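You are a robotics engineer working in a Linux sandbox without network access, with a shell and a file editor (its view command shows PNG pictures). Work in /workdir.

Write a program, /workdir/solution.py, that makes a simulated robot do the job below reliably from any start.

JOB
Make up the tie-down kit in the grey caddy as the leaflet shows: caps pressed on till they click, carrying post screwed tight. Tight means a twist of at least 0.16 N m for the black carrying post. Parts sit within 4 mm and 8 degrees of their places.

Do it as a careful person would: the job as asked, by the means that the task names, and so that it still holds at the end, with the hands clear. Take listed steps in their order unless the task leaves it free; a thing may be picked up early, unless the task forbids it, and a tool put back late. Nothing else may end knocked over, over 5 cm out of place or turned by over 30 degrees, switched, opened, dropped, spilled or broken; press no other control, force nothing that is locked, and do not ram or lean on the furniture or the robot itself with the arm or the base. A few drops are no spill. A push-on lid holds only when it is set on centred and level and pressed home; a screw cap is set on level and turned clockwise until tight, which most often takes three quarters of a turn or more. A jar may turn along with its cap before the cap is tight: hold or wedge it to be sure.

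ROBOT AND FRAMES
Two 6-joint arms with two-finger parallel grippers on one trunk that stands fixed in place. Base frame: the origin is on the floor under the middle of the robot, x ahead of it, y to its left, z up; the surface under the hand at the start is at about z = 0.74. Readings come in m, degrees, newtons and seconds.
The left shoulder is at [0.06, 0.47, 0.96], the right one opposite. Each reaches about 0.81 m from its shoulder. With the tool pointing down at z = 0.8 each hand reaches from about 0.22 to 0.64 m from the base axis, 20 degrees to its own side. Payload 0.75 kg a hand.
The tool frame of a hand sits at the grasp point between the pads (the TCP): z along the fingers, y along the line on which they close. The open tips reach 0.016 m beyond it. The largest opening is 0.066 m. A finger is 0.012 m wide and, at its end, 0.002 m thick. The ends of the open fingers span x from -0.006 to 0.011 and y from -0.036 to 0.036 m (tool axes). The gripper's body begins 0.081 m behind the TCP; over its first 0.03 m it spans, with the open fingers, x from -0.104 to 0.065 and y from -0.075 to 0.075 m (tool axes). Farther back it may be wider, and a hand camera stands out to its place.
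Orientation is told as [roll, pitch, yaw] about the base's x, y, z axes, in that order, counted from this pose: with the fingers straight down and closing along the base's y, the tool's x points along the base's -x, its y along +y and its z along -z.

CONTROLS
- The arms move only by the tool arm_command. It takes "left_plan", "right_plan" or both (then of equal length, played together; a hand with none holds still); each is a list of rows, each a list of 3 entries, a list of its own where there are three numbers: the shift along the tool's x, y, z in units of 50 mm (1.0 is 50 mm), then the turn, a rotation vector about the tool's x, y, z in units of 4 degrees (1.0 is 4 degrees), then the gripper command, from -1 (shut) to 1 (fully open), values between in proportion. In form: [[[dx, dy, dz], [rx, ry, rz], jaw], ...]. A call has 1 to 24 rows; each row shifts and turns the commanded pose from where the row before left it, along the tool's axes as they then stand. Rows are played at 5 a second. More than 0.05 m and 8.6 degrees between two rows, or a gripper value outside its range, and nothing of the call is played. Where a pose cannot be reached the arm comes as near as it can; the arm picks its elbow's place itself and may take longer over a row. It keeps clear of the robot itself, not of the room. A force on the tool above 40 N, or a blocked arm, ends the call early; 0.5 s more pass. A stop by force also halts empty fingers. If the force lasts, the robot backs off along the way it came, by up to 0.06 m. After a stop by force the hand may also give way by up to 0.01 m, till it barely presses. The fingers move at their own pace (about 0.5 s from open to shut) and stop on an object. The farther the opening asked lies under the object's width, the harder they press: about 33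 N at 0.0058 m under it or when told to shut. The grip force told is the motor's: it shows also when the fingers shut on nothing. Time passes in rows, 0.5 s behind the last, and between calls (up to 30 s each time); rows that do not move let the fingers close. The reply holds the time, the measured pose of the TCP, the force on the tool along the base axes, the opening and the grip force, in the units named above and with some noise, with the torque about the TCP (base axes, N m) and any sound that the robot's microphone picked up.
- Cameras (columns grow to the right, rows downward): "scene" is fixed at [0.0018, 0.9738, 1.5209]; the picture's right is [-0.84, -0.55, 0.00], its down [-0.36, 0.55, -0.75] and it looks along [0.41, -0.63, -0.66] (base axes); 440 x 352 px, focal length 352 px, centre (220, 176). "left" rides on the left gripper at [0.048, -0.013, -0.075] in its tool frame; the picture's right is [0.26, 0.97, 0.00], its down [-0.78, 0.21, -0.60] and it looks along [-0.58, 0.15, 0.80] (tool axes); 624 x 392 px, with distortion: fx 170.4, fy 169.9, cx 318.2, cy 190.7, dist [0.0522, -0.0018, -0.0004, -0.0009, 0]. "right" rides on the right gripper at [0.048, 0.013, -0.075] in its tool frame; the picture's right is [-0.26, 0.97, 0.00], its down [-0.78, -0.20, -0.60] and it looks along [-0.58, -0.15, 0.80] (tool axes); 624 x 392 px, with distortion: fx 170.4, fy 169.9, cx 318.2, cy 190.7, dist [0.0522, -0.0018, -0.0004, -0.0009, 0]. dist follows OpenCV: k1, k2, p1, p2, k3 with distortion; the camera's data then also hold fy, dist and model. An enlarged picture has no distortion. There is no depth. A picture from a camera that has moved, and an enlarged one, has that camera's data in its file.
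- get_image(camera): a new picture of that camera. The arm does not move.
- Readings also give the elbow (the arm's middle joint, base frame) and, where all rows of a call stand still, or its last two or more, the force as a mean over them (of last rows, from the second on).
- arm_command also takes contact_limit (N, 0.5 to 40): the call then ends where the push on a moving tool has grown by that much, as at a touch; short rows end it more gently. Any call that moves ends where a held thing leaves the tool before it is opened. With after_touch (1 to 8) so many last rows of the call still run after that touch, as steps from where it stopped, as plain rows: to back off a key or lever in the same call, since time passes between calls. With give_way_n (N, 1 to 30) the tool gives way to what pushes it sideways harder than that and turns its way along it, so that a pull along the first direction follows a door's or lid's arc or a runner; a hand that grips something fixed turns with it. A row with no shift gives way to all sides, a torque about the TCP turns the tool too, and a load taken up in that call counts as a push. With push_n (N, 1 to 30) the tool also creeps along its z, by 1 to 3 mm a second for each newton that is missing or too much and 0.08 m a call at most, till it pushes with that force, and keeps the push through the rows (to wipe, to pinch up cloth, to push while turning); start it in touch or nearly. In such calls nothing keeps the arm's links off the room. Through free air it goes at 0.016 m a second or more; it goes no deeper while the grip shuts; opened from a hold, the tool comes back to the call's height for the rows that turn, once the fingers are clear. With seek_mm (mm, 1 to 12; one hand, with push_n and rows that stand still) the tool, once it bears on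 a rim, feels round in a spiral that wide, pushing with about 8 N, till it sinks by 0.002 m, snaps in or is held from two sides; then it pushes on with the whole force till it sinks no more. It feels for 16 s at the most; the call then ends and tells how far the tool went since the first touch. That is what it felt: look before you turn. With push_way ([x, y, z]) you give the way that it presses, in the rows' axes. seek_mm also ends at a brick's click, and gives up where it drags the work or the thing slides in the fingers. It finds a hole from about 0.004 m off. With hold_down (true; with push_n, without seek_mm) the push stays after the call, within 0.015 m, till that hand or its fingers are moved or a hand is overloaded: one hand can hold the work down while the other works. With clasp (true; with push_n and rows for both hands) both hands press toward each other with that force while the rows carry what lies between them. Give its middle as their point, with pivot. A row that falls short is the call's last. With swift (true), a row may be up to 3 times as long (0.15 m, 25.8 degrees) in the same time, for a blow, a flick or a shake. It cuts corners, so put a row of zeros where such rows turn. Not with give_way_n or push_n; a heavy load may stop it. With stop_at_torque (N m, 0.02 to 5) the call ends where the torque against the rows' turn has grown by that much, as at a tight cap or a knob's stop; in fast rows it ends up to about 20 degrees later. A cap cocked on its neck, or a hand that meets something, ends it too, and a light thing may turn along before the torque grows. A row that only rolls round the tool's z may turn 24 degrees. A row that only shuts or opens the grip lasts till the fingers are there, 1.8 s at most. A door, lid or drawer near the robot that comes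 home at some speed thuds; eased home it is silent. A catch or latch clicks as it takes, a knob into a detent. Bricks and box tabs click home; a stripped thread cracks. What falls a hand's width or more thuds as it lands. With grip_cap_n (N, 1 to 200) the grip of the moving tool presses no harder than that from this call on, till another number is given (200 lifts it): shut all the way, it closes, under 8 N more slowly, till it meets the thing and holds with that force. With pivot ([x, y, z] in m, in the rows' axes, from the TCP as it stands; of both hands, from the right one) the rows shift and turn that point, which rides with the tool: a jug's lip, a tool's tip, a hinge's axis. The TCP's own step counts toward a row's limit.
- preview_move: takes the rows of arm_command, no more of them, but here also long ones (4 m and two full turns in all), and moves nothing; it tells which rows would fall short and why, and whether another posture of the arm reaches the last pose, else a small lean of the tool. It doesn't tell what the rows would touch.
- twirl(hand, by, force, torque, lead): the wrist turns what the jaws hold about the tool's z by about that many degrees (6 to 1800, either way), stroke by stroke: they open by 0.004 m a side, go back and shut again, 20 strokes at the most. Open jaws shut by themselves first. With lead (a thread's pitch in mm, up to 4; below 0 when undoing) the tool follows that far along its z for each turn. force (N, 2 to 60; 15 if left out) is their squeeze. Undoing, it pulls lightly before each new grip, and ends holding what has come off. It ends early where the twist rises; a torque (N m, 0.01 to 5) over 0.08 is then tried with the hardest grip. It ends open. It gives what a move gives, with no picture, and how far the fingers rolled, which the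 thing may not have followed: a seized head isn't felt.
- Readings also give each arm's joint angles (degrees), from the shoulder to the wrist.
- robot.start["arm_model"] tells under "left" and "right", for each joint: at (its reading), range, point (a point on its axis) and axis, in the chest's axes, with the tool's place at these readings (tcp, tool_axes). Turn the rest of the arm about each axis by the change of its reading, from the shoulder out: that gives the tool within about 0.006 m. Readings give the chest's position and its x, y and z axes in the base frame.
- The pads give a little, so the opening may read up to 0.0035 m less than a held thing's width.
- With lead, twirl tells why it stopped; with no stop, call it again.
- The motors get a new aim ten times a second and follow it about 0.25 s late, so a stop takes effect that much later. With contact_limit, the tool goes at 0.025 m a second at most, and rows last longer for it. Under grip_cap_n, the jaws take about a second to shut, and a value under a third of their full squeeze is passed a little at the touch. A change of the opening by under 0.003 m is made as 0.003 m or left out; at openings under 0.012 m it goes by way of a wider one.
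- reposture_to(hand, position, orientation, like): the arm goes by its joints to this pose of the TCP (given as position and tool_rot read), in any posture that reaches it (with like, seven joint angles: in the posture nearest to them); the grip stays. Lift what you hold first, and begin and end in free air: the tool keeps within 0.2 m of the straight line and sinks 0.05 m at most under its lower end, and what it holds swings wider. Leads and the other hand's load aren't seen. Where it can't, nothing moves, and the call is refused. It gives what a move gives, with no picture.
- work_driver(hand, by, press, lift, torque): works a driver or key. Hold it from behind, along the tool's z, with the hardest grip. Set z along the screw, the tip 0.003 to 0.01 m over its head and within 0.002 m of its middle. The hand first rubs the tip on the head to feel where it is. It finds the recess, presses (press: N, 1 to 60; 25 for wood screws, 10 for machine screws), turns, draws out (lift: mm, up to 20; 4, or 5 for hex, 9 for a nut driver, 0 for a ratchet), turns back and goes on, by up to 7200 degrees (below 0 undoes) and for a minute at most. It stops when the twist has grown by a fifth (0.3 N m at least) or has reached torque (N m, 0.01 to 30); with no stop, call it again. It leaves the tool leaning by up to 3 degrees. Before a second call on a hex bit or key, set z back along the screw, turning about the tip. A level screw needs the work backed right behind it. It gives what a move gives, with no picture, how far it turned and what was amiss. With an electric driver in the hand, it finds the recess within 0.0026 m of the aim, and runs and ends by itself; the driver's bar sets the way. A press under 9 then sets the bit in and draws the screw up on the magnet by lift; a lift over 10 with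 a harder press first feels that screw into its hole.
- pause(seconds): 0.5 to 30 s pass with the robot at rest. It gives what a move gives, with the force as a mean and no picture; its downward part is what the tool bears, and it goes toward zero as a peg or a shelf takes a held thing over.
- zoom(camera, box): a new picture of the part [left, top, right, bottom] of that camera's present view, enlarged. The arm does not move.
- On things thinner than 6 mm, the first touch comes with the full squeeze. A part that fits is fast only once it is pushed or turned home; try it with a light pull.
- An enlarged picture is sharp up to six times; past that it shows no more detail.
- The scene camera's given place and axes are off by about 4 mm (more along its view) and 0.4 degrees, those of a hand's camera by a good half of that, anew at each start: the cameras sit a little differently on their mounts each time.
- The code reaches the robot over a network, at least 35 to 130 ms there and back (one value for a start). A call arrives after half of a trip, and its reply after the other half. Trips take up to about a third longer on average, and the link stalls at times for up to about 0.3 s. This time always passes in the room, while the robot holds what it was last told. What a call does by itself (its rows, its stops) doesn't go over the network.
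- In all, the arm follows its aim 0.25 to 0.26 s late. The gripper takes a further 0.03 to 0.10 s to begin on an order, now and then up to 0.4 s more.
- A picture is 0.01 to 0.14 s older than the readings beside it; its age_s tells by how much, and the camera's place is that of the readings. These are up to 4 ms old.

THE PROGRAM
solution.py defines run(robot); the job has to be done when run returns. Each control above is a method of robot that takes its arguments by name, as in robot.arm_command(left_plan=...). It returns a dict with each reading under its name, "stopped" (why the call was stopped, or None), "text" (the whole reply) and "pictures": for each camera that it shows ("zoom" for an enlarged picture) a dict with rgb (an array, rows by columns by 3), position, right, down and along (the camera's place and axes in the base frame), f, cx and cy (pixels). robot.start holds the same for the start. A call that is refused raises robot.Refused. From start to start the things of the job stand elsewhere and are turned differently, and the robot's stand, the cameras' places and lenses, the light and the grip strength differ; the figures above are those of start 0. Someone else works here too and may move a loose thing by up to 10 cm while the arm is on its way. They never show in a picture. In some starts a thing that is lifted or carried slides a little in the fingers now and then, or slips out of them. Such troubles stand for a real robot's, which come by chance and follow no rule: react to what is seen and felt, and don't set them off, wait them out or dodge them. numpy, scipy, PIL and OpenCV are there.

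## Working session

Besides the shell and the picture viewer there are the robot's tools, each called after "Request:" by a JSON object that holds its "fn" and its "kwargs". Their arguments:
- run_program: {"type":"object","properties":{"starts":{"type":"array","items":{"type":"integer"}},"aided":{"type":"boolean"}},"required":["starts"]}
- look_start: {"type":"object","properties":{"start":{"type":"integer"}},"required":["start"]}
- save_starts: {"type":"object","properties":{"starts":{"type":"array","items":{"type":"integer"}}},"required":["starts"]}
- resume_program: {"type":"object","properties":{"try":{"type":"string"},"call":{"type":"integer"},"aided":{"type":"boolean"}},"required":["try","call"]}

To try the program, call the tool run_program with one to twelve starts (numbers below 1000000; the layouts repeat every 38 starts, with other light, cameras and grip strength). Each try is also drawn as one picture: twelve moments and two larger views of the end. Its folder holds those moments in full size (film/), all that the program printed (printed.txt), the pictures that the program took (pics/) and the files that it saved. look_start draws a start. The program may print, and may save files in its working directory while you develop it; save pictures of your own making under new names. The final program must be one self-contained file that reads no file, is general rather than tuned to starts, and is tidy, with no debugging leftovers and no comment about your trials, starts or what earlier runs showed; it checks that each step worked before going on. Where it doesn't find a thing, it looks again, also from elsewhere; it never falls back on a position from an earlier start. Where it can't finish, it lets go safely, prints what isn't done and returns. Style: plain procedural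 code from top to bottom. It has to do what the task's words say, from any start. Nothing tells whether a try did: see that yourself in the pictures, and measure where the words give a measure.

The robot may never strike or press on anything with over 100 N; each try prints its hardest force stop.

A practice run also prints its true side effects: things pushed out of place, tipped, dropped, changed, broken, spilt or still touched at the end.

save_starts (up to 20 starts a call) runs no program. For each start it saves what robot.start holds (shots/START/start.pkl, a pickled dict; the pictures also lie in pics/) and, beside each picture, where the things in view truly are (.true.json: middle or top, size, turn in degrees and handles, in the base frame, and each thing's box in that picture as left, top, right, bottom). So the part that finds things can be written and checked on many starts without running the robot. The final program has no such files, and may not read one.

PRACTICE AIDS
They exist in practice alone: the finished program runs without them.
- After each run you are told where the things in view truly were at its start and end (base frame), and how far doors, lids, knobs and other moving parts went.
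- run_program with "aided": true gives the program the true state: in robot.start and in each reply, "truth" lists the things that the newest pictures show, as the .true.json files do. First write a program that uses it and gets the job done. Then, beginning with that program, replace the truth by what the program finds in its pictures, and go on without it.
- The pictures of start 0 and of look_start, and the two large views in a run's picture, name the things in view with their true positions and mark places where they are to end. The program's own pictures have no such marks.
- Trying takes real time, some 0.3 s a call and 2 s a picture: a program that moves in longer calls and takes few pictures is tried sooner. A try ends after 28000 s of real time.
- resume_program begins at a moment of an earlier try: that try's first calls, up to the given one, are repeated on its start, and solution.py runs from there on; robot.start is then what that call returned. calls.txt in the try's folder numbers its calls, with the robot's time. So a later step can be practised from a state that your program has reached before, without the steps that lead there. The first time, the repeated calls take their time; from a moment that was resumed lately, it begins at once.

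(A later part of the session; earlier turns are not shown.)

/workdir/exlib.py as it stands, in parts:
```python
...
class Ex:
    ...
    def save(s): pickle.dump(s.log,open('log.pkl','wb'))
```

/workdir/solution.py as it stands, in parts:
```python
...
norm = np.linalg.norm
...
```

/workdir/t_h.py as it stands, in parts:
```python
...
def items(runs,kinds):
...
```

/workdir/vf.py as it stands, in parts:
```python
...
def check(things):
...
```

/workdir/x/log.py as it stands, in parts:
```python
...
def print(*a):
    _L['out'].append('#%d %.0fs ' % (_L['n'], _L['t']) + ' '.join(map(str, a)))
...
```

Request:
{"fn": "run_program", "kwargs": {"starts": [340,341,342,343,344,345,346,347,348,349], "aided": false}}

```text
start 340: the program ran to its end; ended at 1556 s after 937 calls; force stops 0; side effects: none; picture: runs/048_start340/film.png
truly, at the start (base frame, m): grey strap caddy middle [0.459, 0.104, 0.775], turned 180.0 degrees; black corner guard middle [0.326, 0.417, 0.762], turned -145.0 degrees; blue strap coil middle [0.526, 0.509, 0.752], turned -18.0 degrees; red strap hook middle [0.47, -0.093, 0.744], turned -86.0 degrees; cam buckle middle [0.245, -0.018, 0.747], turned 82.0 degrees; black corner guard middle [0.389, 0.676, 0.762], turned 9.0 degrees; blue strap coil middle [0.59, 0.312, 0.752], turned -71.0 degrees; red strap hook middle [0.235, -0.186, 0.744], turned -93.0 degrees; cam buckle middle [0.403, -0.063, 0.747], turned -99.0 degrees; black corner guard middle [0.433, 0.48, 0.762], turned 108.0 degrees; yellow strap coil middle [0.452, 0.279, 0.752], turned 75.0 degrees; red strap hook middle [0.56, -0.122, 0.744], turned 6.0 degrees; cam buckle middle [0.519, -0.39, 0.747], turned -31.0 degrees; black corner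 guard middle [0.376, 0.264, 0.762], turned -15.0 degrees; yellow strap coil middle [0.57, 0.402, 0.752], turned 87.0 degrees; red strap hook middle [0.529, -0.221, 0.744], turned -137.0 degrees
truly, at the end (base frame, m): grey strap caddy middle [0.438, 0.113, 0.775], turned 177.0 degrees; black corner guard middle [0.569, 0.033, 0.77], turned 88.0 degrees; blue strap coil middle [0.533, 0.108, 0.76], turned -66.0 degrees; red strap hook middle [0.383, 0.054, 0.752], turned 178.0 degrees; cam buckle middle [0.518, 0.172, 0.755], turned 178.0 degrees; black corner guard middle [0.575, 0.181, 0.77], turned 178.0 degrees; blue strap coil middle [0.344, 0.117, 0.76], turned -104.0 degrees; red strap hook middle [0.382, 0.053, 0.76], turned 177.0 degrees; cam buckle middle [0.467, 0.174, 0.755], turned 178.0 degrees; black corner guard middle [0.301, 0.045, 0.77], turned -2.0 degrees; yellow strap coil middle [0.534, 0.11, 0.785], turned 58.0 degrees; red strap hook middle [0.491, 0.049, 0.76], turned 177.0 degrees; cam buckle middle [0.363, 0.178, 0.755], turned 178.0 degrees; black corner guard middle [0.308, 0.193, 0.77], turned -92.0 degrees; yellow strap coil middle [0.344, 0.117, 0.785], turned 38.0 degrees; red strap hook middle [0.491, 0.048, 0.752], turned 178.0 degrees
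the right hand has lost its load
the right hand has lost its load
The kit is made up.

start 341: the program ran to its end; ended at 1588 s after 918 calls; force stops 0; side effects: none; picture: runs/048_start341/film.png
truly, at the start (base frame, m): grey strap caddy middle [0.528, 0.32, 0.775], turned -91.0 degrees; black corner guard middle [0.488, 0.55, 0.762], turned 98.0 degrees; blue strap coil middle [0.468, 0.828, 0.752], turned 116.0 degrees; red strap hook middle [0.503, 0.028, 0.744], turned -73.0 degrees; cam buckle middle [0.613, 0.044, 0.747], turned 93.0 degrees; black corner guard middle [0.495, 0.658, 0.762], turned 92.0 degrees; blue strap coil middle [0.39, 0.718, 0.752], turned -124.0 degrees; red strap hook middle [0.309, 0.212, 0.744], turned 64.0 degrees; cam buckle middle [0.666, 0.115, 0.747], turned -98.0 degrees; black corner guard middle [0.575, 0.671, 0.762], turned 19.0 degrees; yellow strap coil middle [0.627, 0.557, 0.752], turned -156.0 degrees; red strap hook middle [0.566, -0.195, 0.744], turned 30.0 degrees; cam buckle middle [0.316, -0.24, 0.747], turned -143.0 degrees; black corner guard middle [0.701, 0.668, 0.762], turned -126.0 degrees; yellow strap coil middle [0.338, 0.808, 0.752], turned -142.0 degrees; red strap hook middle [0.475, -0.073, 0.744], turned -171.0 degrees
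truly, at the end (base frame, m): grey strap caddy middle [0.536, 0.316, 0.775], turned -93.0 degrees; black corner guard middle [0.468, 0.454, 0.77], turned -92.0 degrees; blue strap coil middle [0.531, 0.222, 0.76], turned 39.0 degrees; red strap hook middle [0.596, 0.26, 0.752], turned -92.0 degrees; cam buckle middle [0.47, 0.241, 0.755], turned -92.0 degrees; black corner guard middle [0.616, 0.447, 0.77], turned 178.0 degrees; blue strap coil middle [0.539, 0.411, 0.76], turned -169.0 degrees; red strap hook middle [0.599, 0.369, 0.752], turned -93.0 degrees; cam buckle middle [0.472, 0.293, 0.755], turned -92.0 degrees; black corner guard middle [0.604, 0.178, 0.77], turned 87.0 degrees; yellow strap coil middle [0.531, 0.222, 0.785], turned 174.0 degrees; red strap hook middle [0.599, 0.368, 0.76], turned -92.0 degrees; cam buckle middle [0.474, 0.345, 0.755], turned -93.0 degrees; black corner guard middle [0.456, 0.185, 0.77], turned -3.0 degrees; yellow strap coil middle [0.54, 0.411, 0.785], turned 153.0 degrees; red strap hook middle [0.596, 0.26, 0.76], turned -93.0 degrees
the buckle has swung in the fingers
The kit is made up.

start 342: the program ran to its end; ended at 1480 s after 883 calls; force stops 0; side effects: none; picture: runs/048_start342/film.png
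truly, at the start (base frame, m): grey strap caddy middle [0.454, 0.263, 0.775], turned -91.0 degrees; black corner guard middle [0.393, 0.643, 0.762], turned -57.0 degrees; blue strap coil middle [0.605, 0.59, 0.752], turned 178.0 degrees; red strap hook middle [0.497, 0.027, 0.744], turned -86.0 degrees; cam buckle middle [0.307, 0.323, 0.747], turned -15.0 degrees; black corner guard middle [0.482, 0.697, 0.762], turned 155.0 degrees; blue strap coil middle [0.509, 0.486, 0.752], turned -109.0 degrees; red strap hook middle [0.449, -0.122, 0.744], turned 124.0 degrees; cam buckle middle [0.397, -0.282, 0.747], turned -144.0 degrees; black corner guard middle [0.306, 0.683, 0.762], turned -162.0 degrees; yellow strap coil middle [0.633, 0.686, 0.752], turned -20.0 degrees; red strap hook middle [0.27, -0.09, 0.744], turned -87.0 degrees; cam buckle middle [0.597, -0.222, 0.747], turned -102.0 degrees; black corner guard middle [0.475, 0.611, 0.762], turned -82.0 degrees; yellow strap coil middle [0.388, 0.565, 0.752], turned 2.0 degrees; red strap hook middle [0.572, -0.12, 0.744], turned 48.0 degrees
truly, at the end (base frame, m): grey strap caddy middle [0.459, 0.259, 0.775], turned -93.0 degrees; black corner guard middle [0.539, 0.389, 0.77], turned 177.0 degrees; blue strap coil middle [0.453, 0.165, 0.76], turned 130.0 degrees; red strap hook middle [0.517, 0.202, 0.752], turned -93.0 degrees; cam buckle middle [0.4, 0.339, 0.755], turned -93.0 degrees; black corner guard middle [0.391, 0.396, 0.77], turned -93.0 degrees; blue strap coil middle [0.463, 0.353, 0.76], turned -125.0 degrees; red strap hook middle [0.523, 0.31, 0.76], turned -92.0 degrees; cam buckle middle [0.398, 0.288, 0.755], turned -93.0 degrees; black corner guard middle [0.526, 0.12, 0.77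], turned 87.0 degrees; yellow strap coil middle [0.455, 0.164, 0.785], turned -84.0 degrees; red strap hook middle [0.523, 0.31, 0.752], turned -92.0 degrees; cam buckle middle [0.393, 0.184, 0.755], turned -95.0 degrees; black corner guard middle [0.378, 0.128, 0.77], turned -3.0 degrees; yellow strap coil middle [0.463, 0.353, 0.785], turned -32.0 degrees; red strap hook middle [0.519, 0.202, 0.76], turned -92.0 degrees
the left hand has lost its load
The kit is made up.

start 343: the program ran to its end; ended at 1463 s after 873 calls; force stops 0; side effects: none; picture: runs/048_start343/film.png
truly, at the start (base frame, m): grey strap caddy middle [0.46, 0.2, 0.775], turned -90.0 degrees; black corner guard middle [0.508, 0.7, 0.762], turned -78.0 degrees; blue strap coil middle [0.374, 0.586, 0.752], turned 153.0 degrees; red strap hook middle [0.519, -0.047, 0.744], turned 88.0 degrees; cam buckle middle [0.373, -0.027, 0.747], turned -73.0 degrees; black corner guard middle [0.287, 0.299, 0.762], turned 145.0 degrees; blue strap coil middle [0.641, 0.507, 0.752], turned 140.0 degrees; red strap hook middle [0.416, -0.29, 0.744], turned -31.0 degrees; cam buckle middle [0.439, -0.004, 0.747], turned -167.0 degrees; black corner guard middle [0.276, 0.378, 0.762], turned 96.0 degrees; yellow strap coil middle [0.375, 0.499, 0.752], turned 105.0 degrees; red strap hook middle [0.618, -0.009, 0.744], turned -77.0 degrees; cam buckle middle [0.284, 0.199, 0.747], turned 15.0 degrees; black corner guard middle [0.502, 0.604, 0.762], turned 25.0 degrees; yellow strap coil middle [0.483, 0.439, 0.752], turned -80.0 degrees; red strap hook middle [0.603, -0.194, 0.744], turned -83.0 degrees
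truly, at the end (base frame, m): grey strap caddy middle [0.464, 0.196, 0.775], turned -92.0 degrees; black corner guard middle [0.543, 0.328, 0.77], turned 178.0 degrees; blue strap coil middle [0.467, 0.292, 0.76], turned 105.0 degrees; red strap hook middle [0.523, 0.141, 0.752], turned -92.0 degrees; cam buckle middle [0.403, 0.224, 0.755], turned -93.0 degrees; black corner guard middle [0.385, 0.066, 0.77], turned -2.0 degrees; blue strap coil middle [0.46, 0.102, 0.76], turned 93.0 degrees; red strap hook middle [0.528, 0.249, 0.752], turned -92.0 degrees; cam buckle middle [0.401, 0.172, 0.755], turned -92.0 degrees; black corner guard middle [0.395, 0.333, 0.77], turned -92.0 degrees; yellow strap coil middle [0.468, 0.29, 0.785], turned 73.0 degrees; red strap hook middle [0.523, 0.141, 0.76], turned -92.0 degrees; cam buckle middle [0.405, 0.276, 0.755], turned -92.0 degrees; black corner guard middle [0.532, 0.06, 0.77], turned 88.0 degrees; yellow strap coil middle [0.46, 0.102, 0.785], turned -113.0 degrees; red strap hook middle [0.527, 0.248, 0.76], turned -92.0 degrees
the hook isn't where it was
The kit is made up.

start 344: the program ran to its end; ended at 1500 s after 927 calls; force stops 0; side effects: none; picture: runs/048_start344/film.png
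truly, at the start (base frame, m): grey strap caddy middle [0.547, 0.212, 0.775], turned -90.0 degrees; black corner guard middle [0.63, 0.555, 0.762], turned -80.0 degrees; blue strap coil middle [0.328, 0.522, 0.752], turned -173.0 degrees; red strap hook middle [0.449, -0.114, 0.744], turned 68.0 degrees; cam buckle middle [0.395, -0.011, 0.747], turned -43.0 degrees; black corner guard middle [0.291, 0.354, 0.762], turned -96.0 degrees; blue strap coil middle [0.636, 0.433, 0.752], turned -145.0 degrees; red strap hook middle [0.641, -0.215, 0.744], turned 104.0 degrees; cam buckle middle [0.489, -0.203, 0.747], turned -100.0 degrees; black corner guard middle [0.514, 0.762, 0.762], turned 25.0 degrees; yellow strap coil middle [0.503, 0.442, 0.752], turned -105.0 degrees; red strap hook middle [0.595, -0.071, 0.744], turned 25.0 degrees; cam buckle middle [0.299, 0.18, 0.747], turned 138.0 degrees; black corner guard middle [0.502, 0.566, 0.762], turned -142.0 degrees; yellow strap coil middle [0.738, 0.487, 0.752], turned -51.0 degrees; red strap hook middle [0.531, -0.309, 0.744], turned 40.0 degrees
truly, at the end (base frame, m): grey strap caddy middle [0.522, 0.222, 0.775], turned -91.0 degrees; black corner guard middle [0.599, 0.354, 0.77], turned 179.0 degrees; blue strap coil middle [0.524, 0.316, 0.76], turned 151.0 degrees; red strap hook middle [0.582, 0.167, 0.752], turned -91.0 degrees; cam buckle middle [0.46, 0.25, 0.755], turned -91.0 degrees; black corner guard middle [0.451, 0.357, 0.77], turned -92.0 degrees; blue strap coil middle [0.519, 0.127, 0.76], turned -174.0 degrees; red strap hook middle [0.585, 0.275, 0.76], turned -92.0 degrees; cam buckle middle [0.459, 0.145, 0.755], turned -91.0 degrees; black corner guard middle [0.444, 0.09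, 0.77], turned -2.0 degrees; yellow strap coil middle [0.524, 0.316, 0.785], turned -123.0 degrees; red strap hook middle [0.583, 0.166, 0.76], turned -92.0 degrees; cam buckle middle [0.461, 0.301, 0.755], turned -91.0 degrees; black corner guard middle [0.592, 0.086, 0.77], turned 89.0 degrees; yellow strap coil middle [0.52, 0.127, 0.785], turned -95.0 degrees; red strap hook middle [0.585, 0.275, 0.752], turned -91.0 degrees
the hook can't be brought to its seat as it is held
The kit is made up.

start 345: the program ran to its end; ended at 1503 s after 887 calls; force stops 0; side effects: none; picture: runs/048_start345/film.png
truly, at the start (base frame, m): grey strap caddy middle [0.341, 0.273, 0.775], turned -171.0 degrees; black corner guard middle [0.562, 0.616, 0.762], turned -13.0 degrees; blue strap coil middle [0.363, 0.684, 0.752], turned -47.0 degrees; red strap hook middle [0.446, 0.074, 0.744], turned 43.0 degrees; cam buckle middle [0.355, -0.162, 0.747], turned -107.0 degrees; black corner guard middle [0.393, 0.452, 0.762], turned 177.0 degrees; blue strap coil middle [0.556, 0.51, 0.752], turned -95.0 degrees; red strap hook middle [0.239, -0.13, 0.744], turned -58.0 degrees; cam buckle middle [0.336, -0.316, 0.747], turned -73.0 degrees; black corner guard middle [0.256, 0.46, 0.762], turned -35.0 degrees; yellow strap coil middle [0.409, 0.558, 0.752], turned -98.0 degrees; red strap hook middle [0.363, -0.048, 0.744], turned 72.0 degrees; cam buckle middle [0.486, -0.072, 0.747], turned 3.0 degrees; black corner guard middle [0.308, 0.545, 0.762], turned 23.0 degrees; yellow strap coil middle [0.675, 0.49, 0.752], turned 53.0 degrees; red strap hook middle [0.542, -0.302, 0.744], turned 48.0 degrees
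truly, at the end (base frame, m): grey strap caddy middle [0.368, 0.268, 0.775], turned -172.0 degrees; black corner guard middle [0.245, 0.176, 0.77], turned 8.0 degrees; blue strap coil middle [0.461, 0.282, 0.76], turned -113.0 degrees; red strap hook middle [0.431, 0.215, 0.752], turned -172.0 degrees; cam buckle middle [0.384, 0.334, 0.755], turned -172.0 degrees; black corner guard middle [0.51, 0.214, 0.77], turned 98.0 degrees; blue strap coil middle [0.273, 0.255, 0.76], turned -118.0 degrees; red strap hook middle [0.324, 0.199, 0.76], turned -172.0 degrees; cam buckle middle [0.436, 0.34, 0.755], turned -173.0 degrees; black corner guard middle [0.49, 0.361, 0.77], turned -172.0 degrees; yellow strap coil middle [0.462, 0.282, 0.785], turned -135.0 degrees; red strap hook middle [0.324, 0.199, 0.752], turned -172.0 degrees; cam buckle middle [0.333, 0.325, 0.755], turned -172.0 degrees; black corner guard middle [0.224, 0.322, 0.77], turned -82.0 degrees; yellow strap coil middle [0.273, 0.255, 0.785], turned -65.0 degrees; red strap hook middle [0.431, 0.214, 0.76], turned -172.0 degrees
The kit is made up.

start 346: the program ran to its end; ended at 1526 s after 942 calls; force stops 0; side effects: none; picture: runs/048_start346/film.png
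truly, at the start (base frame, m): grey strap caddy middle [0.41, 0.15, 0.775], turned -90.0 degrees; black corner guard middle [0.204, 0.506, 0.762], turned 68.0 degrees; blue strap coil middle [0.478, 0.526, 0.752], turned -55.0 degrees; red strap hook middle [0.563, -0.031, 0.744], turned -111.0 degrees; cam buckle middle [0.249, 0.068, 0.747], turned -92.0 degrees; black corner guard middle [0.403, 0.692, 0.762], turned -57.0 degrees; blue strap coil middle [0.516, 0.372, 0.752], turned 1.0 degrees; red strap hook middle [0.385, -0.243, 0.744], turned 8.0 degrees; cam buckle middle [0.299, -0.394, 0.747], turned -128.0 degrees; black corner guard middle [0.279, 0.569, 0.762], turned 37.0 degrees; yellow strap coil middle [0.641, 0.395, 0.752], turned 147.0 degrees; red strap hook middle [0.259, -0.271, 0.744], turned 79.0 degrees; cam buckle middle [0.543, -0.312, 0.747], turned 153.0 degrees; black corner guard middle [0.371, 0.58, 0.762], turned -123.0 degrees; yellow strap coil middle [0.326, 0.439, 0.752], turned -160.0 degrees; red strap hook middle [0.52, -0.182, 0.744], turned -1.0 degrees
truly, at the end (base frame, m): grey strap caddy middle [0.417, 0.147, 0.775], turned -93.0 degrees; black corner guard middle [0.335, 0.017, 0.77], turned -4.0 degrees; blue strap coil middle [0.411, 0.052, 0.76], turned -116.0 degrees; red strap hook middle [0.475, 0.089, 0.76], turned -94.0 degrees; cam buckle middle [0.359, 0.228, 0.755], turned -93.0 degrees; black corner guard middle [0.483, 0.009, 0.77], turned 87.0 degrees; blue strap coil middle [0.421, 0.241, 0.76], turned -17.0 degrees; red strap hook middle [0.475, 0.091, 0.752], turned -93.0 degrees; cam buckle middle [0.355, 0.125, 0.755], turned -93.0 degrees; black corner guard middle [0.35, 0.285, 0.77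], turned -93.0 degrees; yellow strap coil middle [0.412, 0.053, 0.785], turned 101.0 degrees; red strap hook middle [0.481, 0.198, 0.752], turned -93.0 degrees; cam buckle middle [0.35, 0.072, 0.755], turned -93.0 degrees; black corner guard middle [0.498, 0.277, 0.77], turned 177.0 degrees; yellow strap coil middle [0.422, 0.242, 0.785], turned 166.0 degrees; red strap hook middle [0.481, 0.198, 0.76], turned -93.0 degrees
The kit is made up.

start 347: the program ran to its end; ended at 1583 s after 957 calls; force stops 0; side effects: none; picture: runs/048_start347/film.png
truly, at the start (base frame, m): grey strap caddy middle [0.525, 0.205, 0.775], turned -91.0 degrees; black corner guard middle [0.46, 0.576, 0.762], turned -134.0 degrees; blue strap coil middle [0.372, 0.569, 0.752], turned 34.0 degrees; red strap hook middle [0.526, -0.092, 0.744], turned -66.0 degrees; cam buckle middle [0.325, 0.176, 0.747], turned -59.0 degrees; black corner guard middle [0.372, 0.462, 0.762], turned -179.0 degrees; blue strap coil middle [0.765, 0.511, 0.752], turned -17.0 degrees; red strap hook middle [0.408, -0.278, 0.744], turned 29.0 degrees; cam buckle middle [0.322, -0.179, 0.747], turned -171.0 degrees; black corner guard middle [0.716, 0.674, 0.762], turned -65.0 degrees; yellow strap coil middle [0.443, 0.712, 0.752], turned -15.0 degrees; red strap hook middle [0.611, -0.069, 0.744], turned -91.0 degrees; cam buckle middle [0.34, 0.022, 0.747], turned 109.0 degrees; black corner guard middle [0.34, 0.273, 0.762], turned -88.0 degrees; yellow strap coil middle [0.676, 0.52, 0.752], turned -126.0 degrees; red strap hook middle [0.548, -0.305, 0.744], turned -56.0 degrees
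truly, at the end (base frame, m): grey strap caddy middle [0.526, 0.208, 0.775], turned -95.0 degrees; black corner guard middle [0.465, 0.349, 0.77], turned -95.0 degrees; blue strap coil middle [0.534, 0.303, 0.76], turned -2.0 degrees; red strap hook middle [0.592, 0.257, 0.76], turned -95.0 degrees; cam buckle middle [0.471, 0.292, 0.755], turned -95.0 degrees; black corner guard middle [0.587, 0.068, 0.77], turned 85.0 degrees; blue strap coil middle [0.517, 0.114, 0.76], turned 8.0 degrees; red strap hook middle [0.593, 0.256, 0.752], turned -95.0 degrees; cam buckle middle [0.461, 0.189, 0.755], turned -95.0 degrees; black corner guard middle [0.439, 0.081, 0.77], turned -5.0 degrees; yellow strap coil middle [0.535, 0.302, 0.785], turned -66.0 degrees; red strap hook middle [0.583, 0.149, 0.76], turned -95.0 degrees; cam buckle middle [0.466, 0.24, 0.755], turned -95.0 degrees; black corner guard middle [0.611, 0.336, 0.77], turned 175.0 degrees; yellow strap coil middle [0.518, 0.114, 0.785], turned -176.0 degrees; red strap hook middle [0.583, 0.149, 0.752], turned -95.0 degrees
the left hand has lost its load
The kit is made up.

start 348: the program ran to its end; ended at 1437 s after 968 calls; force stops 0; side effects: none; picture: runs/048_start348/film.png
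truly, at the start (base frame, m): grey strap caddy middle [0.35, 0.087, 0.775], turned 96.0 degrees; black corner guard middle [0.234, 0.384, 0.762], turned 95.0 degrees; blue strap coil middle [0.498, 0.56, 0.752], turned 16.0 degrees; red strap hook middle [0.529, -0.352, 0.744], turned -76.0 degrees; cam buckle middle [0.527, -0.056, 0.747], turned 112.0 degrees; black corner guard middle [0.205, 0.477, 0.762], turned 83.0 degrees; blue strap coil middle [0.494, 0.325, 0.752], turned 135.0 degrees; red strap hook middle [0.425, -0.249, 0.744], turned 76.0 degrees; cam buckle middle [0.334, -0.215, 0.747], turned 136.0 degrees; black corner guard middle [0.305, 0.477, 0.762], turned -157.0 degrees; yellow strap coil middle [0.312, 0.347, 0.752], turned -139.0 degrees; red strap hook middle [0.539, -0.15, 0.744], turned -127.0 degrees; cam buckle middle [0.225, -0.399, 0.747], turned 179.0 degrees; black corner guard middle [0.412, 0.328, 0.762], turned -95.0 degrees; yellow strap coil middle [0.713, 0.377, 0.752], turned 159.0 degrees; red strap hook middle [0.399, -0.391, 0.744], turned -61.0 degrees
truly, at the end (base frame, m): grey strap caddy middle [0.351, 0.085, 0.775], turned 96.0 degrees; black corner guard middle [0.439, -0.041, 0.77], turned 96.0 degrees; blue strap coil middle [0.36, -0.009, 0.76], turned -51.0 degrees; red strap hook middle [0.295, 0.024, 0.76], turned 96.0 degrees; cam buckle middle [0.416, 0.066, 0.755], turned 95.0 degrees; black corner guard middle [0.412, 0.226, 0.77], turned -174.0 degrees; blue strap coil middle [0.341, 0.181, 0.76], turned 111.0 degrees; red strap hook middle [0.284, 0.131, 0.752], turned 96.0 degrees; cam buckle middle [0.41, 0.117, 0.755], turned 96.0 degrees; black corner guard middle [0.291, -0.057, 0.77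], turned 6.0 degrees; yellow strap coil middle [0.361, -0.008, 0.785], turned -165.0 degrees; red strap hook middle [0.284, 0.131, 0.76], turned 96.0 degrees; cam buckle middle [0.404, 0.169, 0.755], turned 96.0 degrees; black corner guard middle [0.264, 0.211, 0.77], turned -84.0 degrees; yellow strap coil middle [0.342, 0.18, 0.785], turned 90.0 degrees; red strap hook middle [0.295, 0.025, 0.752], turned 96.0 degrees
the buckle isn't where it was
the guard didn't go onto its seat
The kit is made up.

start 349: the program ran to its end; ended at 1356 s after 837 calls; force stops 0; side effects: none; picture: runs/048_start349/film.png
truly, at the start (base frame, m): grey strap caddy middle [0.496, 0.286, 0.775], turned 89.0 degrees; black corner guard middle [0.355, 0.786, 0.762], turned -82.0 degrees; blue strap coil middle [0.324, 0.624, 0.752], turned -155.0 degrees; red strap hook middle [0.462, 0.045, 0.744], turned -95.0 degrees; cam buckle middle [0.412, -0.069, 0.747], turned -23.0 degrees; black corner guard middle [0.714, 0.546, 0.762], turned -94.0 degrees; blue strap coil middle [0.583, 0.504, 0.752], turned -99.0 degrees; red strap hook middle [0.371, -0.221, 0.744], turned 53.0 degrees; cam buckle middle [0.265, 0.016, 0.747], turned 78.0 degrees; black corner guard middle [0.422, 0.624, 0.762], turned 108.0 degrees; yellow strap coil middle [0.619, 0.749, 0.752], turned -180.0 degrees; red strap hook middle [0.554, 0.003, 0.744], turned -86.0 degrees; cam buckle middle [0.253, -0.077, 0.747], turned -3.0 degrees; black corner guard middle [0.279, 0.244, 0.762], turned -138.0 degrees; yellow strap coil middle [0.517, 0.595, 0.752], turned -102.0 degrees; red strap hook middle [0.522, -0.152, 0.744], turned 106.0 degrees
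truly, at the end (base frame, m): grey strap caddy middle [0.503, 0.281, 0.775], turned 87.0 degrees; black corner guard middle [0.436, 0.419, 0.77], turned -93.0 degrees; blue strap coil middle [0.497, 0.186, 0.76], turned 143.0 degrees; red strap hook middle [0.438, 0.23, 0.752], turned 87.0 degrees; cam buckle middle [0.566, 0.304, 0.755], turned 87.0 degrees; black corner guard middle [0.584, 0.412, 0.77], turned 177.0 degrees; blue strap coil middle [0.508, 0.375, 0.76], turned -119.0 degrees; red strap hook middle [0.443, 0.338, 0.752], turned 87.0 degrees; cam buckle middle [0.561, 0.201, 0.755], turned 88.0 degrees; black corner guard middle [0.421, 0.152, 0.77], turned -3.0 degrees; yellow strap coil middle [0.508, 0.375, 0.785], turned 162.0 degrees; red strap hook middle [0.444, 0.337, 0.76], turned 87.0 degrees; cam buckle middle [0.562, 0.252, 0.755], turned 86.0 degrees; black corner guard middle [0.569, 0.143, 0.77], turned 87.0 degrees; yellow strap coil middle [0.497, 0.187, 0.785], turned -148.0 degrees; red strap hook middle [0.438, 0.231, 0.76], turned 87.0 degrees
The kit is made up.
```

```bash
cd /workdir; md5sum solution.py final_v2.py; ls runs | grep ^048; ls runs/048_start340; ls runs/048_start340/film; ls runs/048_start340/pics | tail -8; cat vf.py; tail -15 runs/048_start340/calls.txt | cut -c1-250
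```

```text
5efaa34a94220dabd91a0dc5c8efba8a  solution.py
5efaa34a94220dabd91a0dc5c8efba8a  final_v2.py
048_start340
048_start341
048_start342
048_start343
048_start344
048_start345
048_start346
048_start347
048_start348
048_start349
calls.txt
film
film.png
pics
printed.txt
solution.py
00_0s.png
01_41s.png
02_88s.png
03_137s.png
04_226s.png
05_365s.png
06_531s.png
07_809s.png
08_950s.png
09_1111s.png
10_1371s.png
11_1556s.png
907_zoom.json
907_zoom.png
917_zoom.json
917_zoom.png
926_zoom.json
926_zoom.png
995_zoom.json
995_zoom.png
# verify end states from the tool's printed truth (runs/*/L.pkl 'final' or a pasted line): vf.py PREFIX..
exec(open('off.py').read())
import glob,re,collections
np.set_printoptions(precision=1,suppress=True,linewidth=200)
def check(things):
    cad=[t for t in things if 'caddy' in t[0]][0]; out=[]
    parts=[([v for k,v in NAME.items() if k in t[0]][0],np.array(t[1]),t[2]) for t in things if 'caddy' not in t[0] and any(k in t[0] for k in NAME)]
    best=None
    for dy in np.arange(-.5,.51,.1):
        C=flat(*cad[1][:2],TABLE,(cad[2]+dy)*DEG); r=[]
        for kind,c,yaw in parts:
            x=apply(inv(C),c); s=min([s for k,s in SEATS if k==kind],key=lambda s:norm(centre(kind,s)-x))
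            a=0 if kind in ROUND+('post',) else wrap((yaw-cad[2]-dy+180*(kind=='guard'))*DEG-np.arctan2(s[1,0],s[0,0]))/DEG
            r.append((kind,s[:3,:3].T@(x-centre(kind,s))/MM,a))
        v=sum(min(norm(d[:2]),5)**2 for _,d,_ in r)
        if best is None or v<best[0]: best=v,r
    return best[1]
if __name__=='__main__':
  S=collections.defaultdict(list)
  for pre in sys.argv[1:]:
    for d in sorted(glob.glob('runs/'+pre+'*')):
        L=loadL(os.path.basename(d)); T=[(t['name'],t['centre'],t['yaw']) for t in L['final']]
        if L['nseated']<18 or not any('caddy' in t[0] for t in T): continue
        r=check(T)
        for k,dd,a in r: S[k].append(np.r_[dd,a])
        print(d[5:],len(r),'worst %.1f mm %.0f deg'%(max(norm(dd) for _,dd,_ in r),max(abs(a) for *_,a in r)),end=' | ')
  print()
  for k,v in S.items(): v=np.array(v); print(k,len(v),'median',np.median(v,0),'mean',np.clip(v,-5,5).mean(0),'5%',np.percentile(v,5,0),'95%',np.percentile(v,95,0))
923 1539.4 s arm_command
924 1540.2 s arm_command
925 1540.9 s arm_command
926 1541.6 s arm_command
927 1542.4 s arm_command
928 1543.2 s arm_command
929 1543.9 s arm_command
930 1544.7 s arm_command
931 1545.4 s reposture_to
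932 1547.6 s arm_command
933 1549.8 s arm_command
934 1550.7 s arm_command
935 1550.8 s zoom
936 1555.3 s arm_command
937 1556.1 s reposture_to
```

View /workdir/runs/048_start340/film.png

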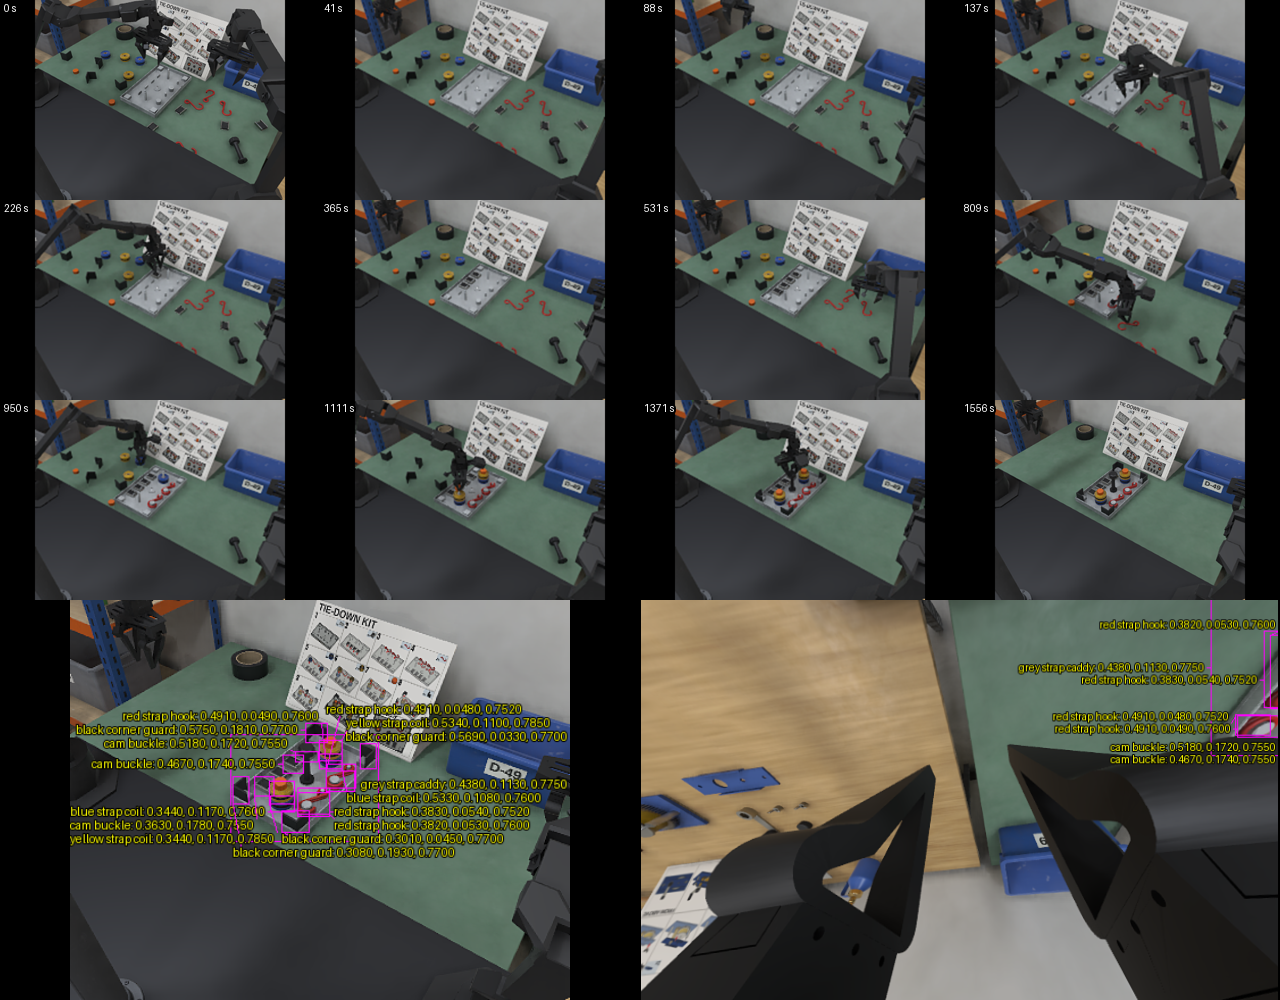

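```bash
cd /workdir; cat > v48.py <<'EOF'
src=open('vf.py').read().split("if __name__")[0]; exec(src)
N=dict(C='grey strap caddy',g='black corner guard',b='blue strap coil',y='yellow strap coil',h='red strap hook',k='cam buckle')
D={
340:"C 438 113 775 177;g 569 33 770 88;b 533 108 760 -66;h 383 54 752 178;k 518 172 755 178;g 575 181 770 178;b 344 117 760 -104;h 382 53 760 177;k 467 174 755 178;g 301 45 770 -2;y 534 110 785 58;h 491 49 760 177;k 363 178 755 178;g 308 193 770 -92;y 344 117 785 38;h 491 48 752 178",
341:"C 536 316 775 -93;g 468 454 770 -92;b 531 222 760 39;h 596 260 752 -92;k 470 241 755 -92;g 616 447 770 178;b 539 411 760 -169;h 599 369 752 -93;k 472 293 755 -92;g 604 178 770 87;y 531 222 785 174;h 599 368 760 -92;k 474 345 755 -93;g 456 185 770 -3;y 540 411 785 153;h 596 260 760 -93",
342:"C 459 259 775 -93;g 539 389 770 177;b 453 165 760 130;h 517 202 752 -93;k 400 339 755 -93;g 391 396 770 -93;b 463 353 760 -125;h 523 310 760 -92;k 398 288 755 -93;g 526 120 770 87;y 455 164 785 -84;h 523 310 752 -92;k 393 184 755 -95;g 378 128 770 -3;y 463 353 785 -32;h 519 202 760 -92",
343:"C 464 196 775 -92;g 543 328 770 178;b 467 292 760 105;h 523 141 752 -92;k 403 224 755 -93;g 385 66 770 -2;b 460 102 760 93;h 528 249 752 -92;k 401 172 755 -92;g 395 333 770 -92;y 468 290 785 73;h 523 141 760 -92;k 405 276 755 -92;g 532 60 770 88;y 460 102 785 -113;h 527 248 760 -92",
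344:"C 522 222 775 -91;g 599 354 770 179;b 524 316 760 151;h 582 167 752 -91;k 460 250 755 -91;g 451 357 770 -92;b 519 127 760 -174;h 585 275 760 -92;k 459 145 755 -91;g 444 90 770 -2;y 524 316 785 -123;h 583 166 760 -92;k 461 301 755 -91;g 592 86 770 89;y 520 127 785 -95;h 585 275 752 -91",
345:"C 368 268 775 -172;g 245 176 770 8;b 461 282 760 -113;h 431 215 752 -172;k 384 334 755 -172;g 510 214 770 98;b 273 255 760 -118;h 324 199 760 -172;k 436 340 755 -173;g 490 361 770 -172;y 462 282 785 -135;h 324 199 752 -172;k 333 325 755 -172;g 224 322 770 -82;y 273 255 785 -65;h 431 214 760 -172",
346:"C 417 147 775 -93;g 335 17 770 -4;b 411 52 760 -116;h 475 89 760 -94;k 359 228 755 -93;g 483 9 770 87;b 421 241 760 -17;h 475 91 752 -93;k 355 125 755 -93;g 350 285 770 -93;y 412 53 785 101;h 481 198 752 -93;k 350 72 755 -93;g 498 277 770 177;y 422 242 785 166;h 481 198 760 -93",
347:"C 526 208 775 -95;g 465 349 770 -95;b 534 303 760 -2;h 592 257 760 -95;k 471 292 755 -95;g 587 68 770 85;b 517 114 760 8;h 593 256 752 -95;k 461 189 755 -95;g 439 81 770 -5;y 535 302 785 -66;h 583 149 760 -95;k 466 240 755 -95;g 611 336 770 175;y 518 114 785 -176;h 583 149 752 -95",
348:"C 351 85 775 96;g 439 -41 770 96;b 360 -9 760 -51;h 295 24 760 96;k 416 66 755 95;g 412 226 770 -174;b 341 181 760 111;h 284 131 752 96;k 410 117 755 96;g 291 -57 770 6;y 361 -8 785 -165;h 284 131 760 96;k 404 169 755 96;g 264 211 770 -84;y 342 180 785 90;h 295 25 752 96",
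349:"C 503 281 775 87;g 436 419 770 -93;b 497 186 760 143;h 438 230 752 87;k 566 304 755 87;g 584 412 770 177;b 508 375 760 -119;h 443 338 752 87;k 561 201 755 88;g 421 152 770 -3;y 508 375 785 162;h 444 337 760 87;k 562 252 755 86;g 569 143 770 87;y 497 187 785 -148;h 438 231 760 87"}
for s,t in D.items():
    T=[(N[p.split()[0]],[float(v)/1000 for v in p.split()[1:4]],float(p.split()[4])) for p in t.split(';')]
    r=check(T); print(s,len(r),'worst %.1f mm %.0f deg'%(max(norm(d) for _,d,_ in r),max(abs(a) for *_,a in r)))
EOF
(ulimit -v 3000000; timeout 300 python3 v48.py)
python3 - <<'EOF'
import glob,os,re
from PIL import Image,ImageDraw
W,H=480,384
ims=[]
for d in sorted(glob.glob('/workdir/runs/048_*')):
    ps=sorted(glob.glob(d+'/pics/*_zoom.png'),key=lambda p:int(os.path.basename(p).split('_')[0]))
    im=Image.open(ps[-1]).convert('RGB'); print(d[-3:],os.path.basename(ps[-1]),im.size, open(d+'/solution.py').read()==open('/workdir/solution.py').read())
    im.thumbnail((W,H)); ImageDraw.Draw(im).text((4,4),d[-3:],fill=(255,255,0)); ims.append(im)
S=Image.new('RGB',(W*4,H*3))
for i,im in enumerate(ims): S.paste(im,(i%4*W,i//4*H))
S.save('/workdir/ends48.png')
EOF
grep -n "def screw\|def tighten\|0\.16\|TIGHT\|snap\|click" solution.py
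```

```text
340 15 worst 1.7 mm 1 deg
341 15 worst 2.0 mm 1 deg
342 15 worst 2.0 mm 2 deg
343 15 worst 1.4 mm 1 deg
344 15 worst 1.3 mm 1 deg
345 15 worst 1.5 mm 1 deg
346 15 worst 1.5 mm 1 deg
347 15 worst 1.8 mm 0 deg
348 15 worst 1.7 mm 1 deg
349 15 worst 1.7 mm 1 deg
340 995_zoom.png (624, 388) True
341 975_zoom.png (624, 388) True
342 939_zoom.png (624, 388) True
343 929_zoom.png (624, 388) True
344 983_zoom.png (624, 388) True
345 943_zoom.png (624, 388) True
346 1000_zoom.png (624, 388) True
347 1016_zoom.png (624, 388) True
348 1024_zoom.png (624, 388) True
349 892_zoom.png (624, 388) True
602:    """Presses down ever harder, till a snap is heard; each step also takes back what the joints have given sideways."""
605:        if "snap" in cell["heard"] or arm["borne"] > 36 or tool(hand)[2, 3] < touch[2, 3] - 10 * MM:
771:    return (np.abs(apply(inv(caddy_pose()), place)[..., :2]) < np.array([0.16, 0.1]) + margin).all(-1)
841:        beyond = (spots - [0.162, 0.102]).max(2)
1324:    plate = norm(np.maximum([x - 0.165, z - 0.83], 0), axis=0)
1655:    views = (0, 0.1, 0, 0), (8, 0.04, 0, 60), (-8, 0.04, 0, -60), (0, 0.12, 30, 0), (0, 0.16, 15, 0)
2009:        if "snap" in cell["heard"]:
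2049:def click_on(hand, seat):
2052:        if "snap" in cell["heard"]:
2067:    if "snap" not in cell["heard"]:
2068:        raise Trouble("the cap didn't click")
2077:def tighten(hand):
2078:    """Turns on in small steps; returns whether the twist has come to about twice the 0.16 N m that count as tight."""
2086:def screw_on(hand):
2188:        click_on(hand, seat)
```

View /workdir/ends48.png

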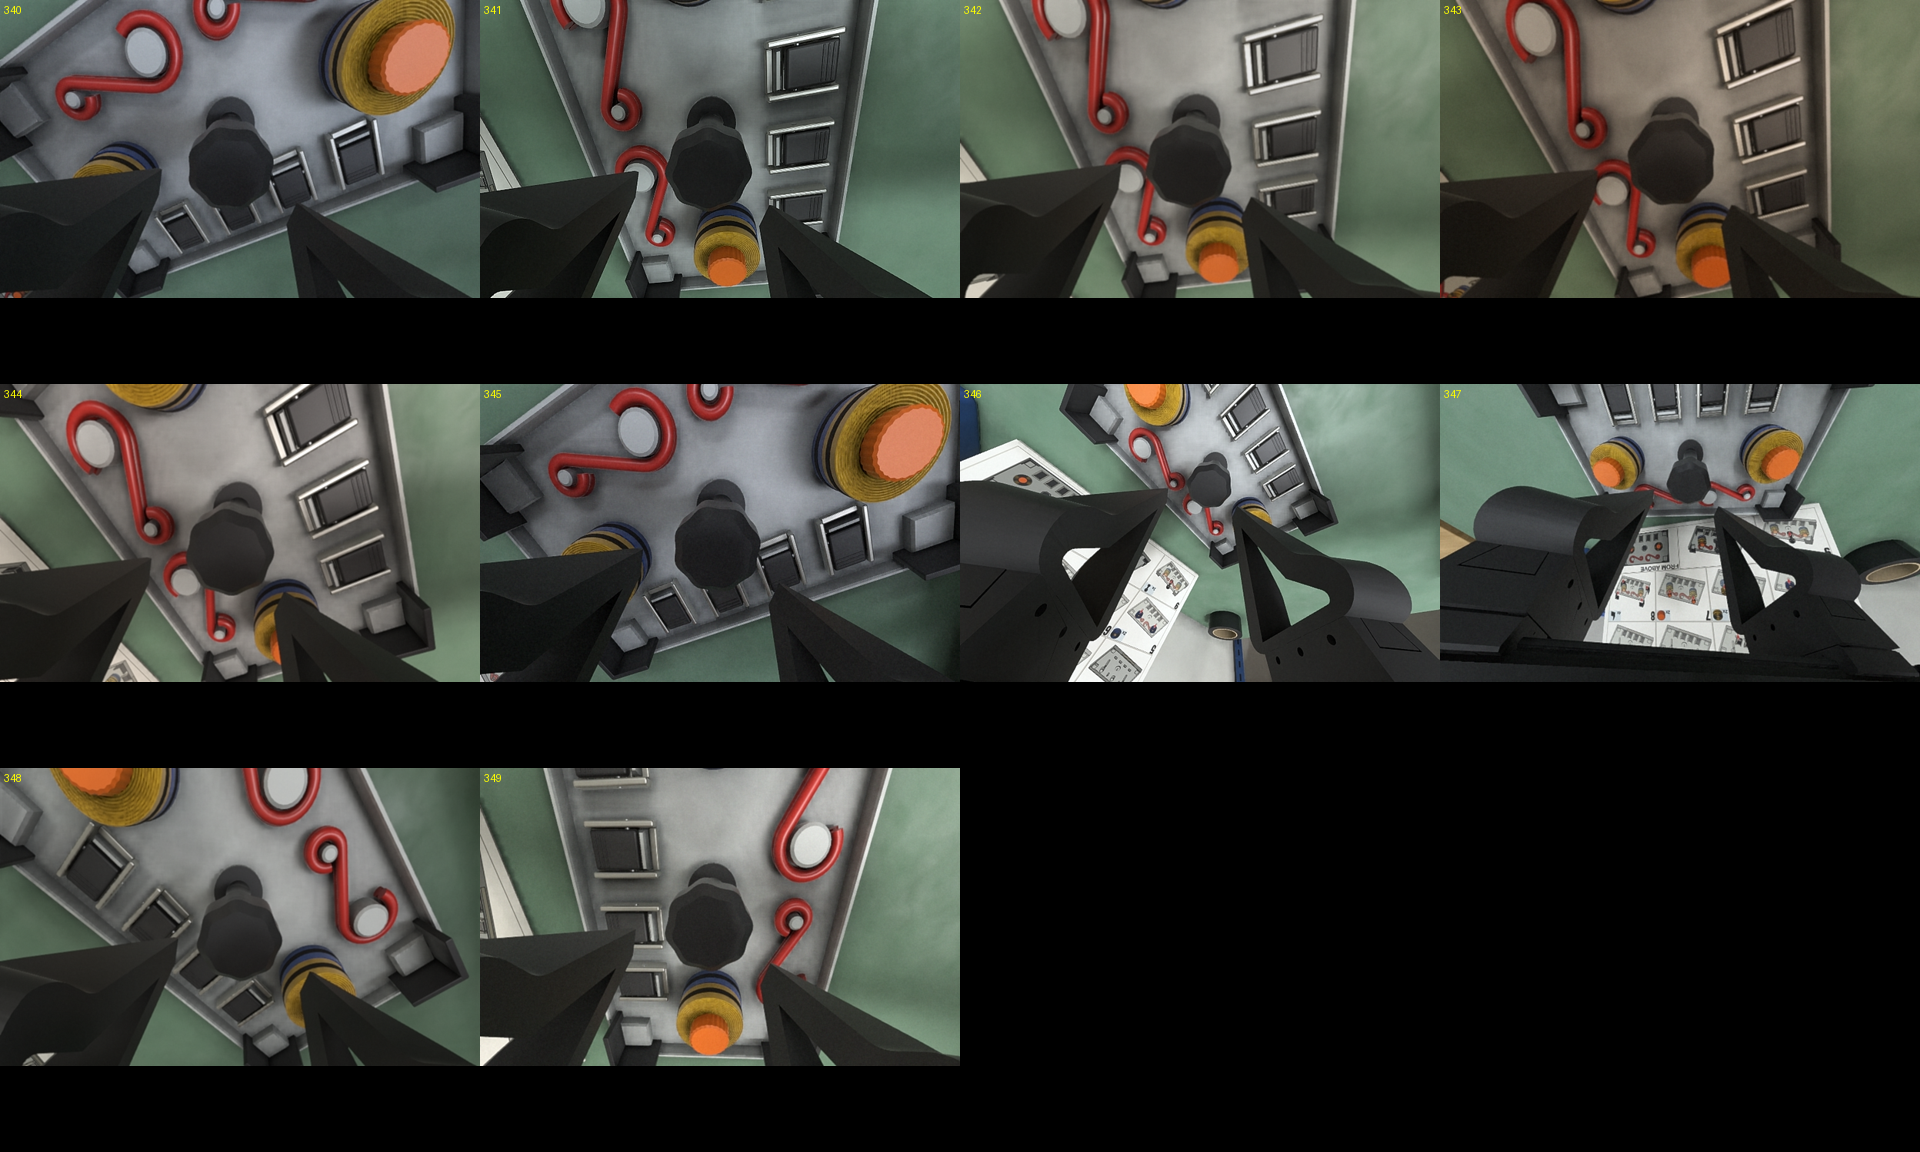

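```bash
cd /workdir; sed -n 2045,2125p solution.py; sed -n 2170,2261p solution.py
```

```text
    down = lowest * MM < above < highest * MM + proud and angle < 7.5 * DEG + 10 * proud
    return camera(pic) @ T if found > enough and aside < 4.4 * MM and down else None


def click_on(hand, seat):
    """Presses a cap that sits loose on its spindle home, with the shut fingertips and the hand as upright as can be."""
    for _ in range(3):
        if "snap" in cell["heard"]:
            return
        cap = on_seat(hand, "cap", seat, PROUD["cap"])
        if cap is None:
            raise Trouble("the cap doesn't sit on its spindle")
        leans = [grasp["pose"] for grasp in grasps(0, 0, 20, 16, (0,), 0, 0.0, range(0, 30, 4))]
        poses = cap @ TURNS["cap"][:, None] @ leans
        cost = costs(hand, raised(poses, 0.004), 0.0) + 30 * (1 + poses[..., 2, 2])
        touch = poses.reshape(-1, 4, 4)[cost.argmin()]
        touch = shift(*apply(cap, np.array([0, 0, 0.016])) - lowest_tip(touch)) @ touch
        travel(hand, raised(touch, 0.02), 0.0)
        align(hand, raised(touch, 0.007), 1.5 * MM)
        lower(hand, touch)
        bear_down(hand, touch)
        move(hand, raised(touch, 0.03), step=0.012)
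    if "snap" not in cell["heard"]:
        raise Trouble("the cap didn't click")


def askew(hand):
    """Whether the held post has slid or swung off the axis about which the hand rolls."""
    ends = apply(arms[hand]["load"]["held"], np.array([[0, 0, 0], [0, 0, POST_LENGTH * MM]]))
    return norm(ends[:, :2], axis=1).max() > 5 * MM


def tighten(hand):
    """Turns on in small steps; returns whether the twist has come to about twice the 0.16 N m that count as tight."""
    twists = []
    while len(twists) < 20 and max(twists, default=0) < 0.42:
        wind(hand, 1, 1.5 * DEG)
        twists.append(arms[hand]["twist"])
    return twists[-1] >= 0.42 or np.mean(twists[-3:]) > 0.28


def screw_on(hand):
    """Turns the post that stands on its stud clockwise till it is tight, pressing down so that the caddy stays."""
    arm, place, tight = arms[hand], tool(hand)[:3, 3], False
    for stroke in range(1, 12):
        while arm["q"][5] < 130 * DEG and not tight:
            free = wind(hand, min(24, int((140 - arm["q"][5] / DEG) / 3.5)), 3.5 * DEG, stop_at_torque=0.15)
            tight = (not free or arm["twist"] > 0.2) and tighten(hand)
        resync(hand)
        if tight:
            return
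        stay(hand, 2, wide_gap(arm["load"]["width"]))
        roll(hand, -165 * DEG, 8 * DEG)
        move(hand, raised(shift(*place - tool(hand)[:3, 3]), -min(stroke * 1.1, 6) * MM) @ tool(hand))
        stay(hand, 3, 0.0)
        if not holding(hand):
            break
    raise Trouble("the post didn't get tight")


def grip_on_seat(kind, seat):
    """Takes hold again of a part that was left at its seat, by touch if it doesn't show well; returns the hand."""
    draw_heights()
    cost = grasp_costs(kind, [caddy_pose() @ seat], wide_gap)[0]
    cost[:, [not grasp["final"] for grasp in GRASPS[kind]]] = BLOCKED
    hand, grasp = chosen(kind, cost)
    if cost.min() >= BLOCKED:
        raise Trouble(f"the {kind}'s seat is out of reach")
    clear_way_for(hand)
    travel(hand, raised(caddy_pose() @ seat @ grasp["pose"], 0.05), OPEN)
    seen = on_seat(hand, kind, seat, PROUD.get(kind, 0.0))
    if seen is None and kind == "post":
        raise Trouble("the post doesn't stand on its stud")
    pose = raised(caddy_pose() @ seat, 2.5 * MM)
    grip(hand, kind, pose if seen is None else shift(*(seen - pose)[:3, 3]) @ pose, grasp)
    return hand


# ---------------------------------------------------------------- the job

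def begin(robot):
    insert(hand, seat)
    return hand


def finish(hand, kind, seat):
    """Fastens a part that is on its seat where the leaflet asks for it, lets it go and checks that it sits well."""
    cell["last seen"] = caddy_pose() @ seat
    if kind == "post" and holding(hand) and askew(hand):
        let_go(hand, 0.04)
    if kind == "post" and not holding(hand):
        hand = grip_on_seat(kind, seat)
    try:
        if kind == "post":
            screw_on(hand)
    finally:
        if arms[hand]["load"]:
            let_go(hand, 0.04)
    if kind == "cap":
        click_on(hand, seat)
    if on_seat(hand, kind, seat) is None:
        raise Trouble(f"the {kind} doesn't sit on its seat")


def recover(kind, seat):
    """After a failed step, draws the hand up and looks what has changed. Returns the hand if the part is on its seat."""
    hand = min(HANDS, key=lambda hand: arms[hand]["parked"])
    arm, caddy = arms[hand], caddy_pose()
    resync(hand)
    if arm["load"]:
        cell["last seen"] = load_pose(hand)
    if not holding(hand):
        arm["load"] = None
        stay(hand, 2, min(OPEN, max(arm["asked"], arm["gap"] + 0.008)))
    move(hand, raised(tool(hand), np.clip(TABLE + 0.13 - tool(hand)[2, 3], 0.02, 0.08)), step=0.015)
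    place = centre(kind, cell["last seen"])
    pics = look_near(hand, place)
    if sum(map(learn_from, pics)) > 1:
        find_caddy(hand)
    if arm["load"]:
        note_parts(pics)
        if norm(offset(caddy, caddy_pose()) / spread(10, 3)) < 1:
            put_aside(hand)
        return None
    if norm((place - centre(kind, caddy @ seat))[:2]) < 0.06:
        look_near(hand, centre(kind, caddy_pose() @ seat), 1)
        if on_seat(hand, kind, seat, PROUD.get(kind, 0.0)) is not None:
            return hand
    if cell["handled"] or len(misses(kind, place)) > 1:
        cell["fallen"].add(kind)
        find_stray(pics, kind, cell["last seen"], kind in ("buckle", "guard"))
    note_parts(pics)
    return None


def fit_in(kind, seat):
    """Does one step of the leaflet, trying again where it fails; returns whether it is done."""
    cell.update({"handled": False, "at seat": False, "heard": ""})
    for attempt in range(18):
        try:
            hand = recover(kind, seat) if attempt else None
            finish(hand or bring(kind, seat, attempt > 1), kind, seat)
            seated.append((kind, seat))
            return True
        except cell["failures"] as trouble:
            print(trouble)
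    return False


def withdraw():
    """Sets down what is still held and takes both hands clear."""
    for hand in HANDS:
        with suppress(*cell["failures"]):
            if holding(hand):
                put_aside(hand)
        with suppress(*cell["failures"]):
            park(hand)


def run(robot):
    """Looks the table over, does the leaflet's steps in their order, and takes the hands clear."""
    begin(robot)
    for _ in range(3):
        with suppress(*cell["failures"]):
            survey()
            cell["last seen"] = caddy_pose()
            break
    for kind, seat in SEATS:
        if "last seen" not in cell or not fit_in(kind, seat):
            break
    withdraw()
    left = [kind for kind, _ in SEATS[len(seated):]]
    print("Not done: " + ", ".join(left) if left else "The kit is made up.")
```

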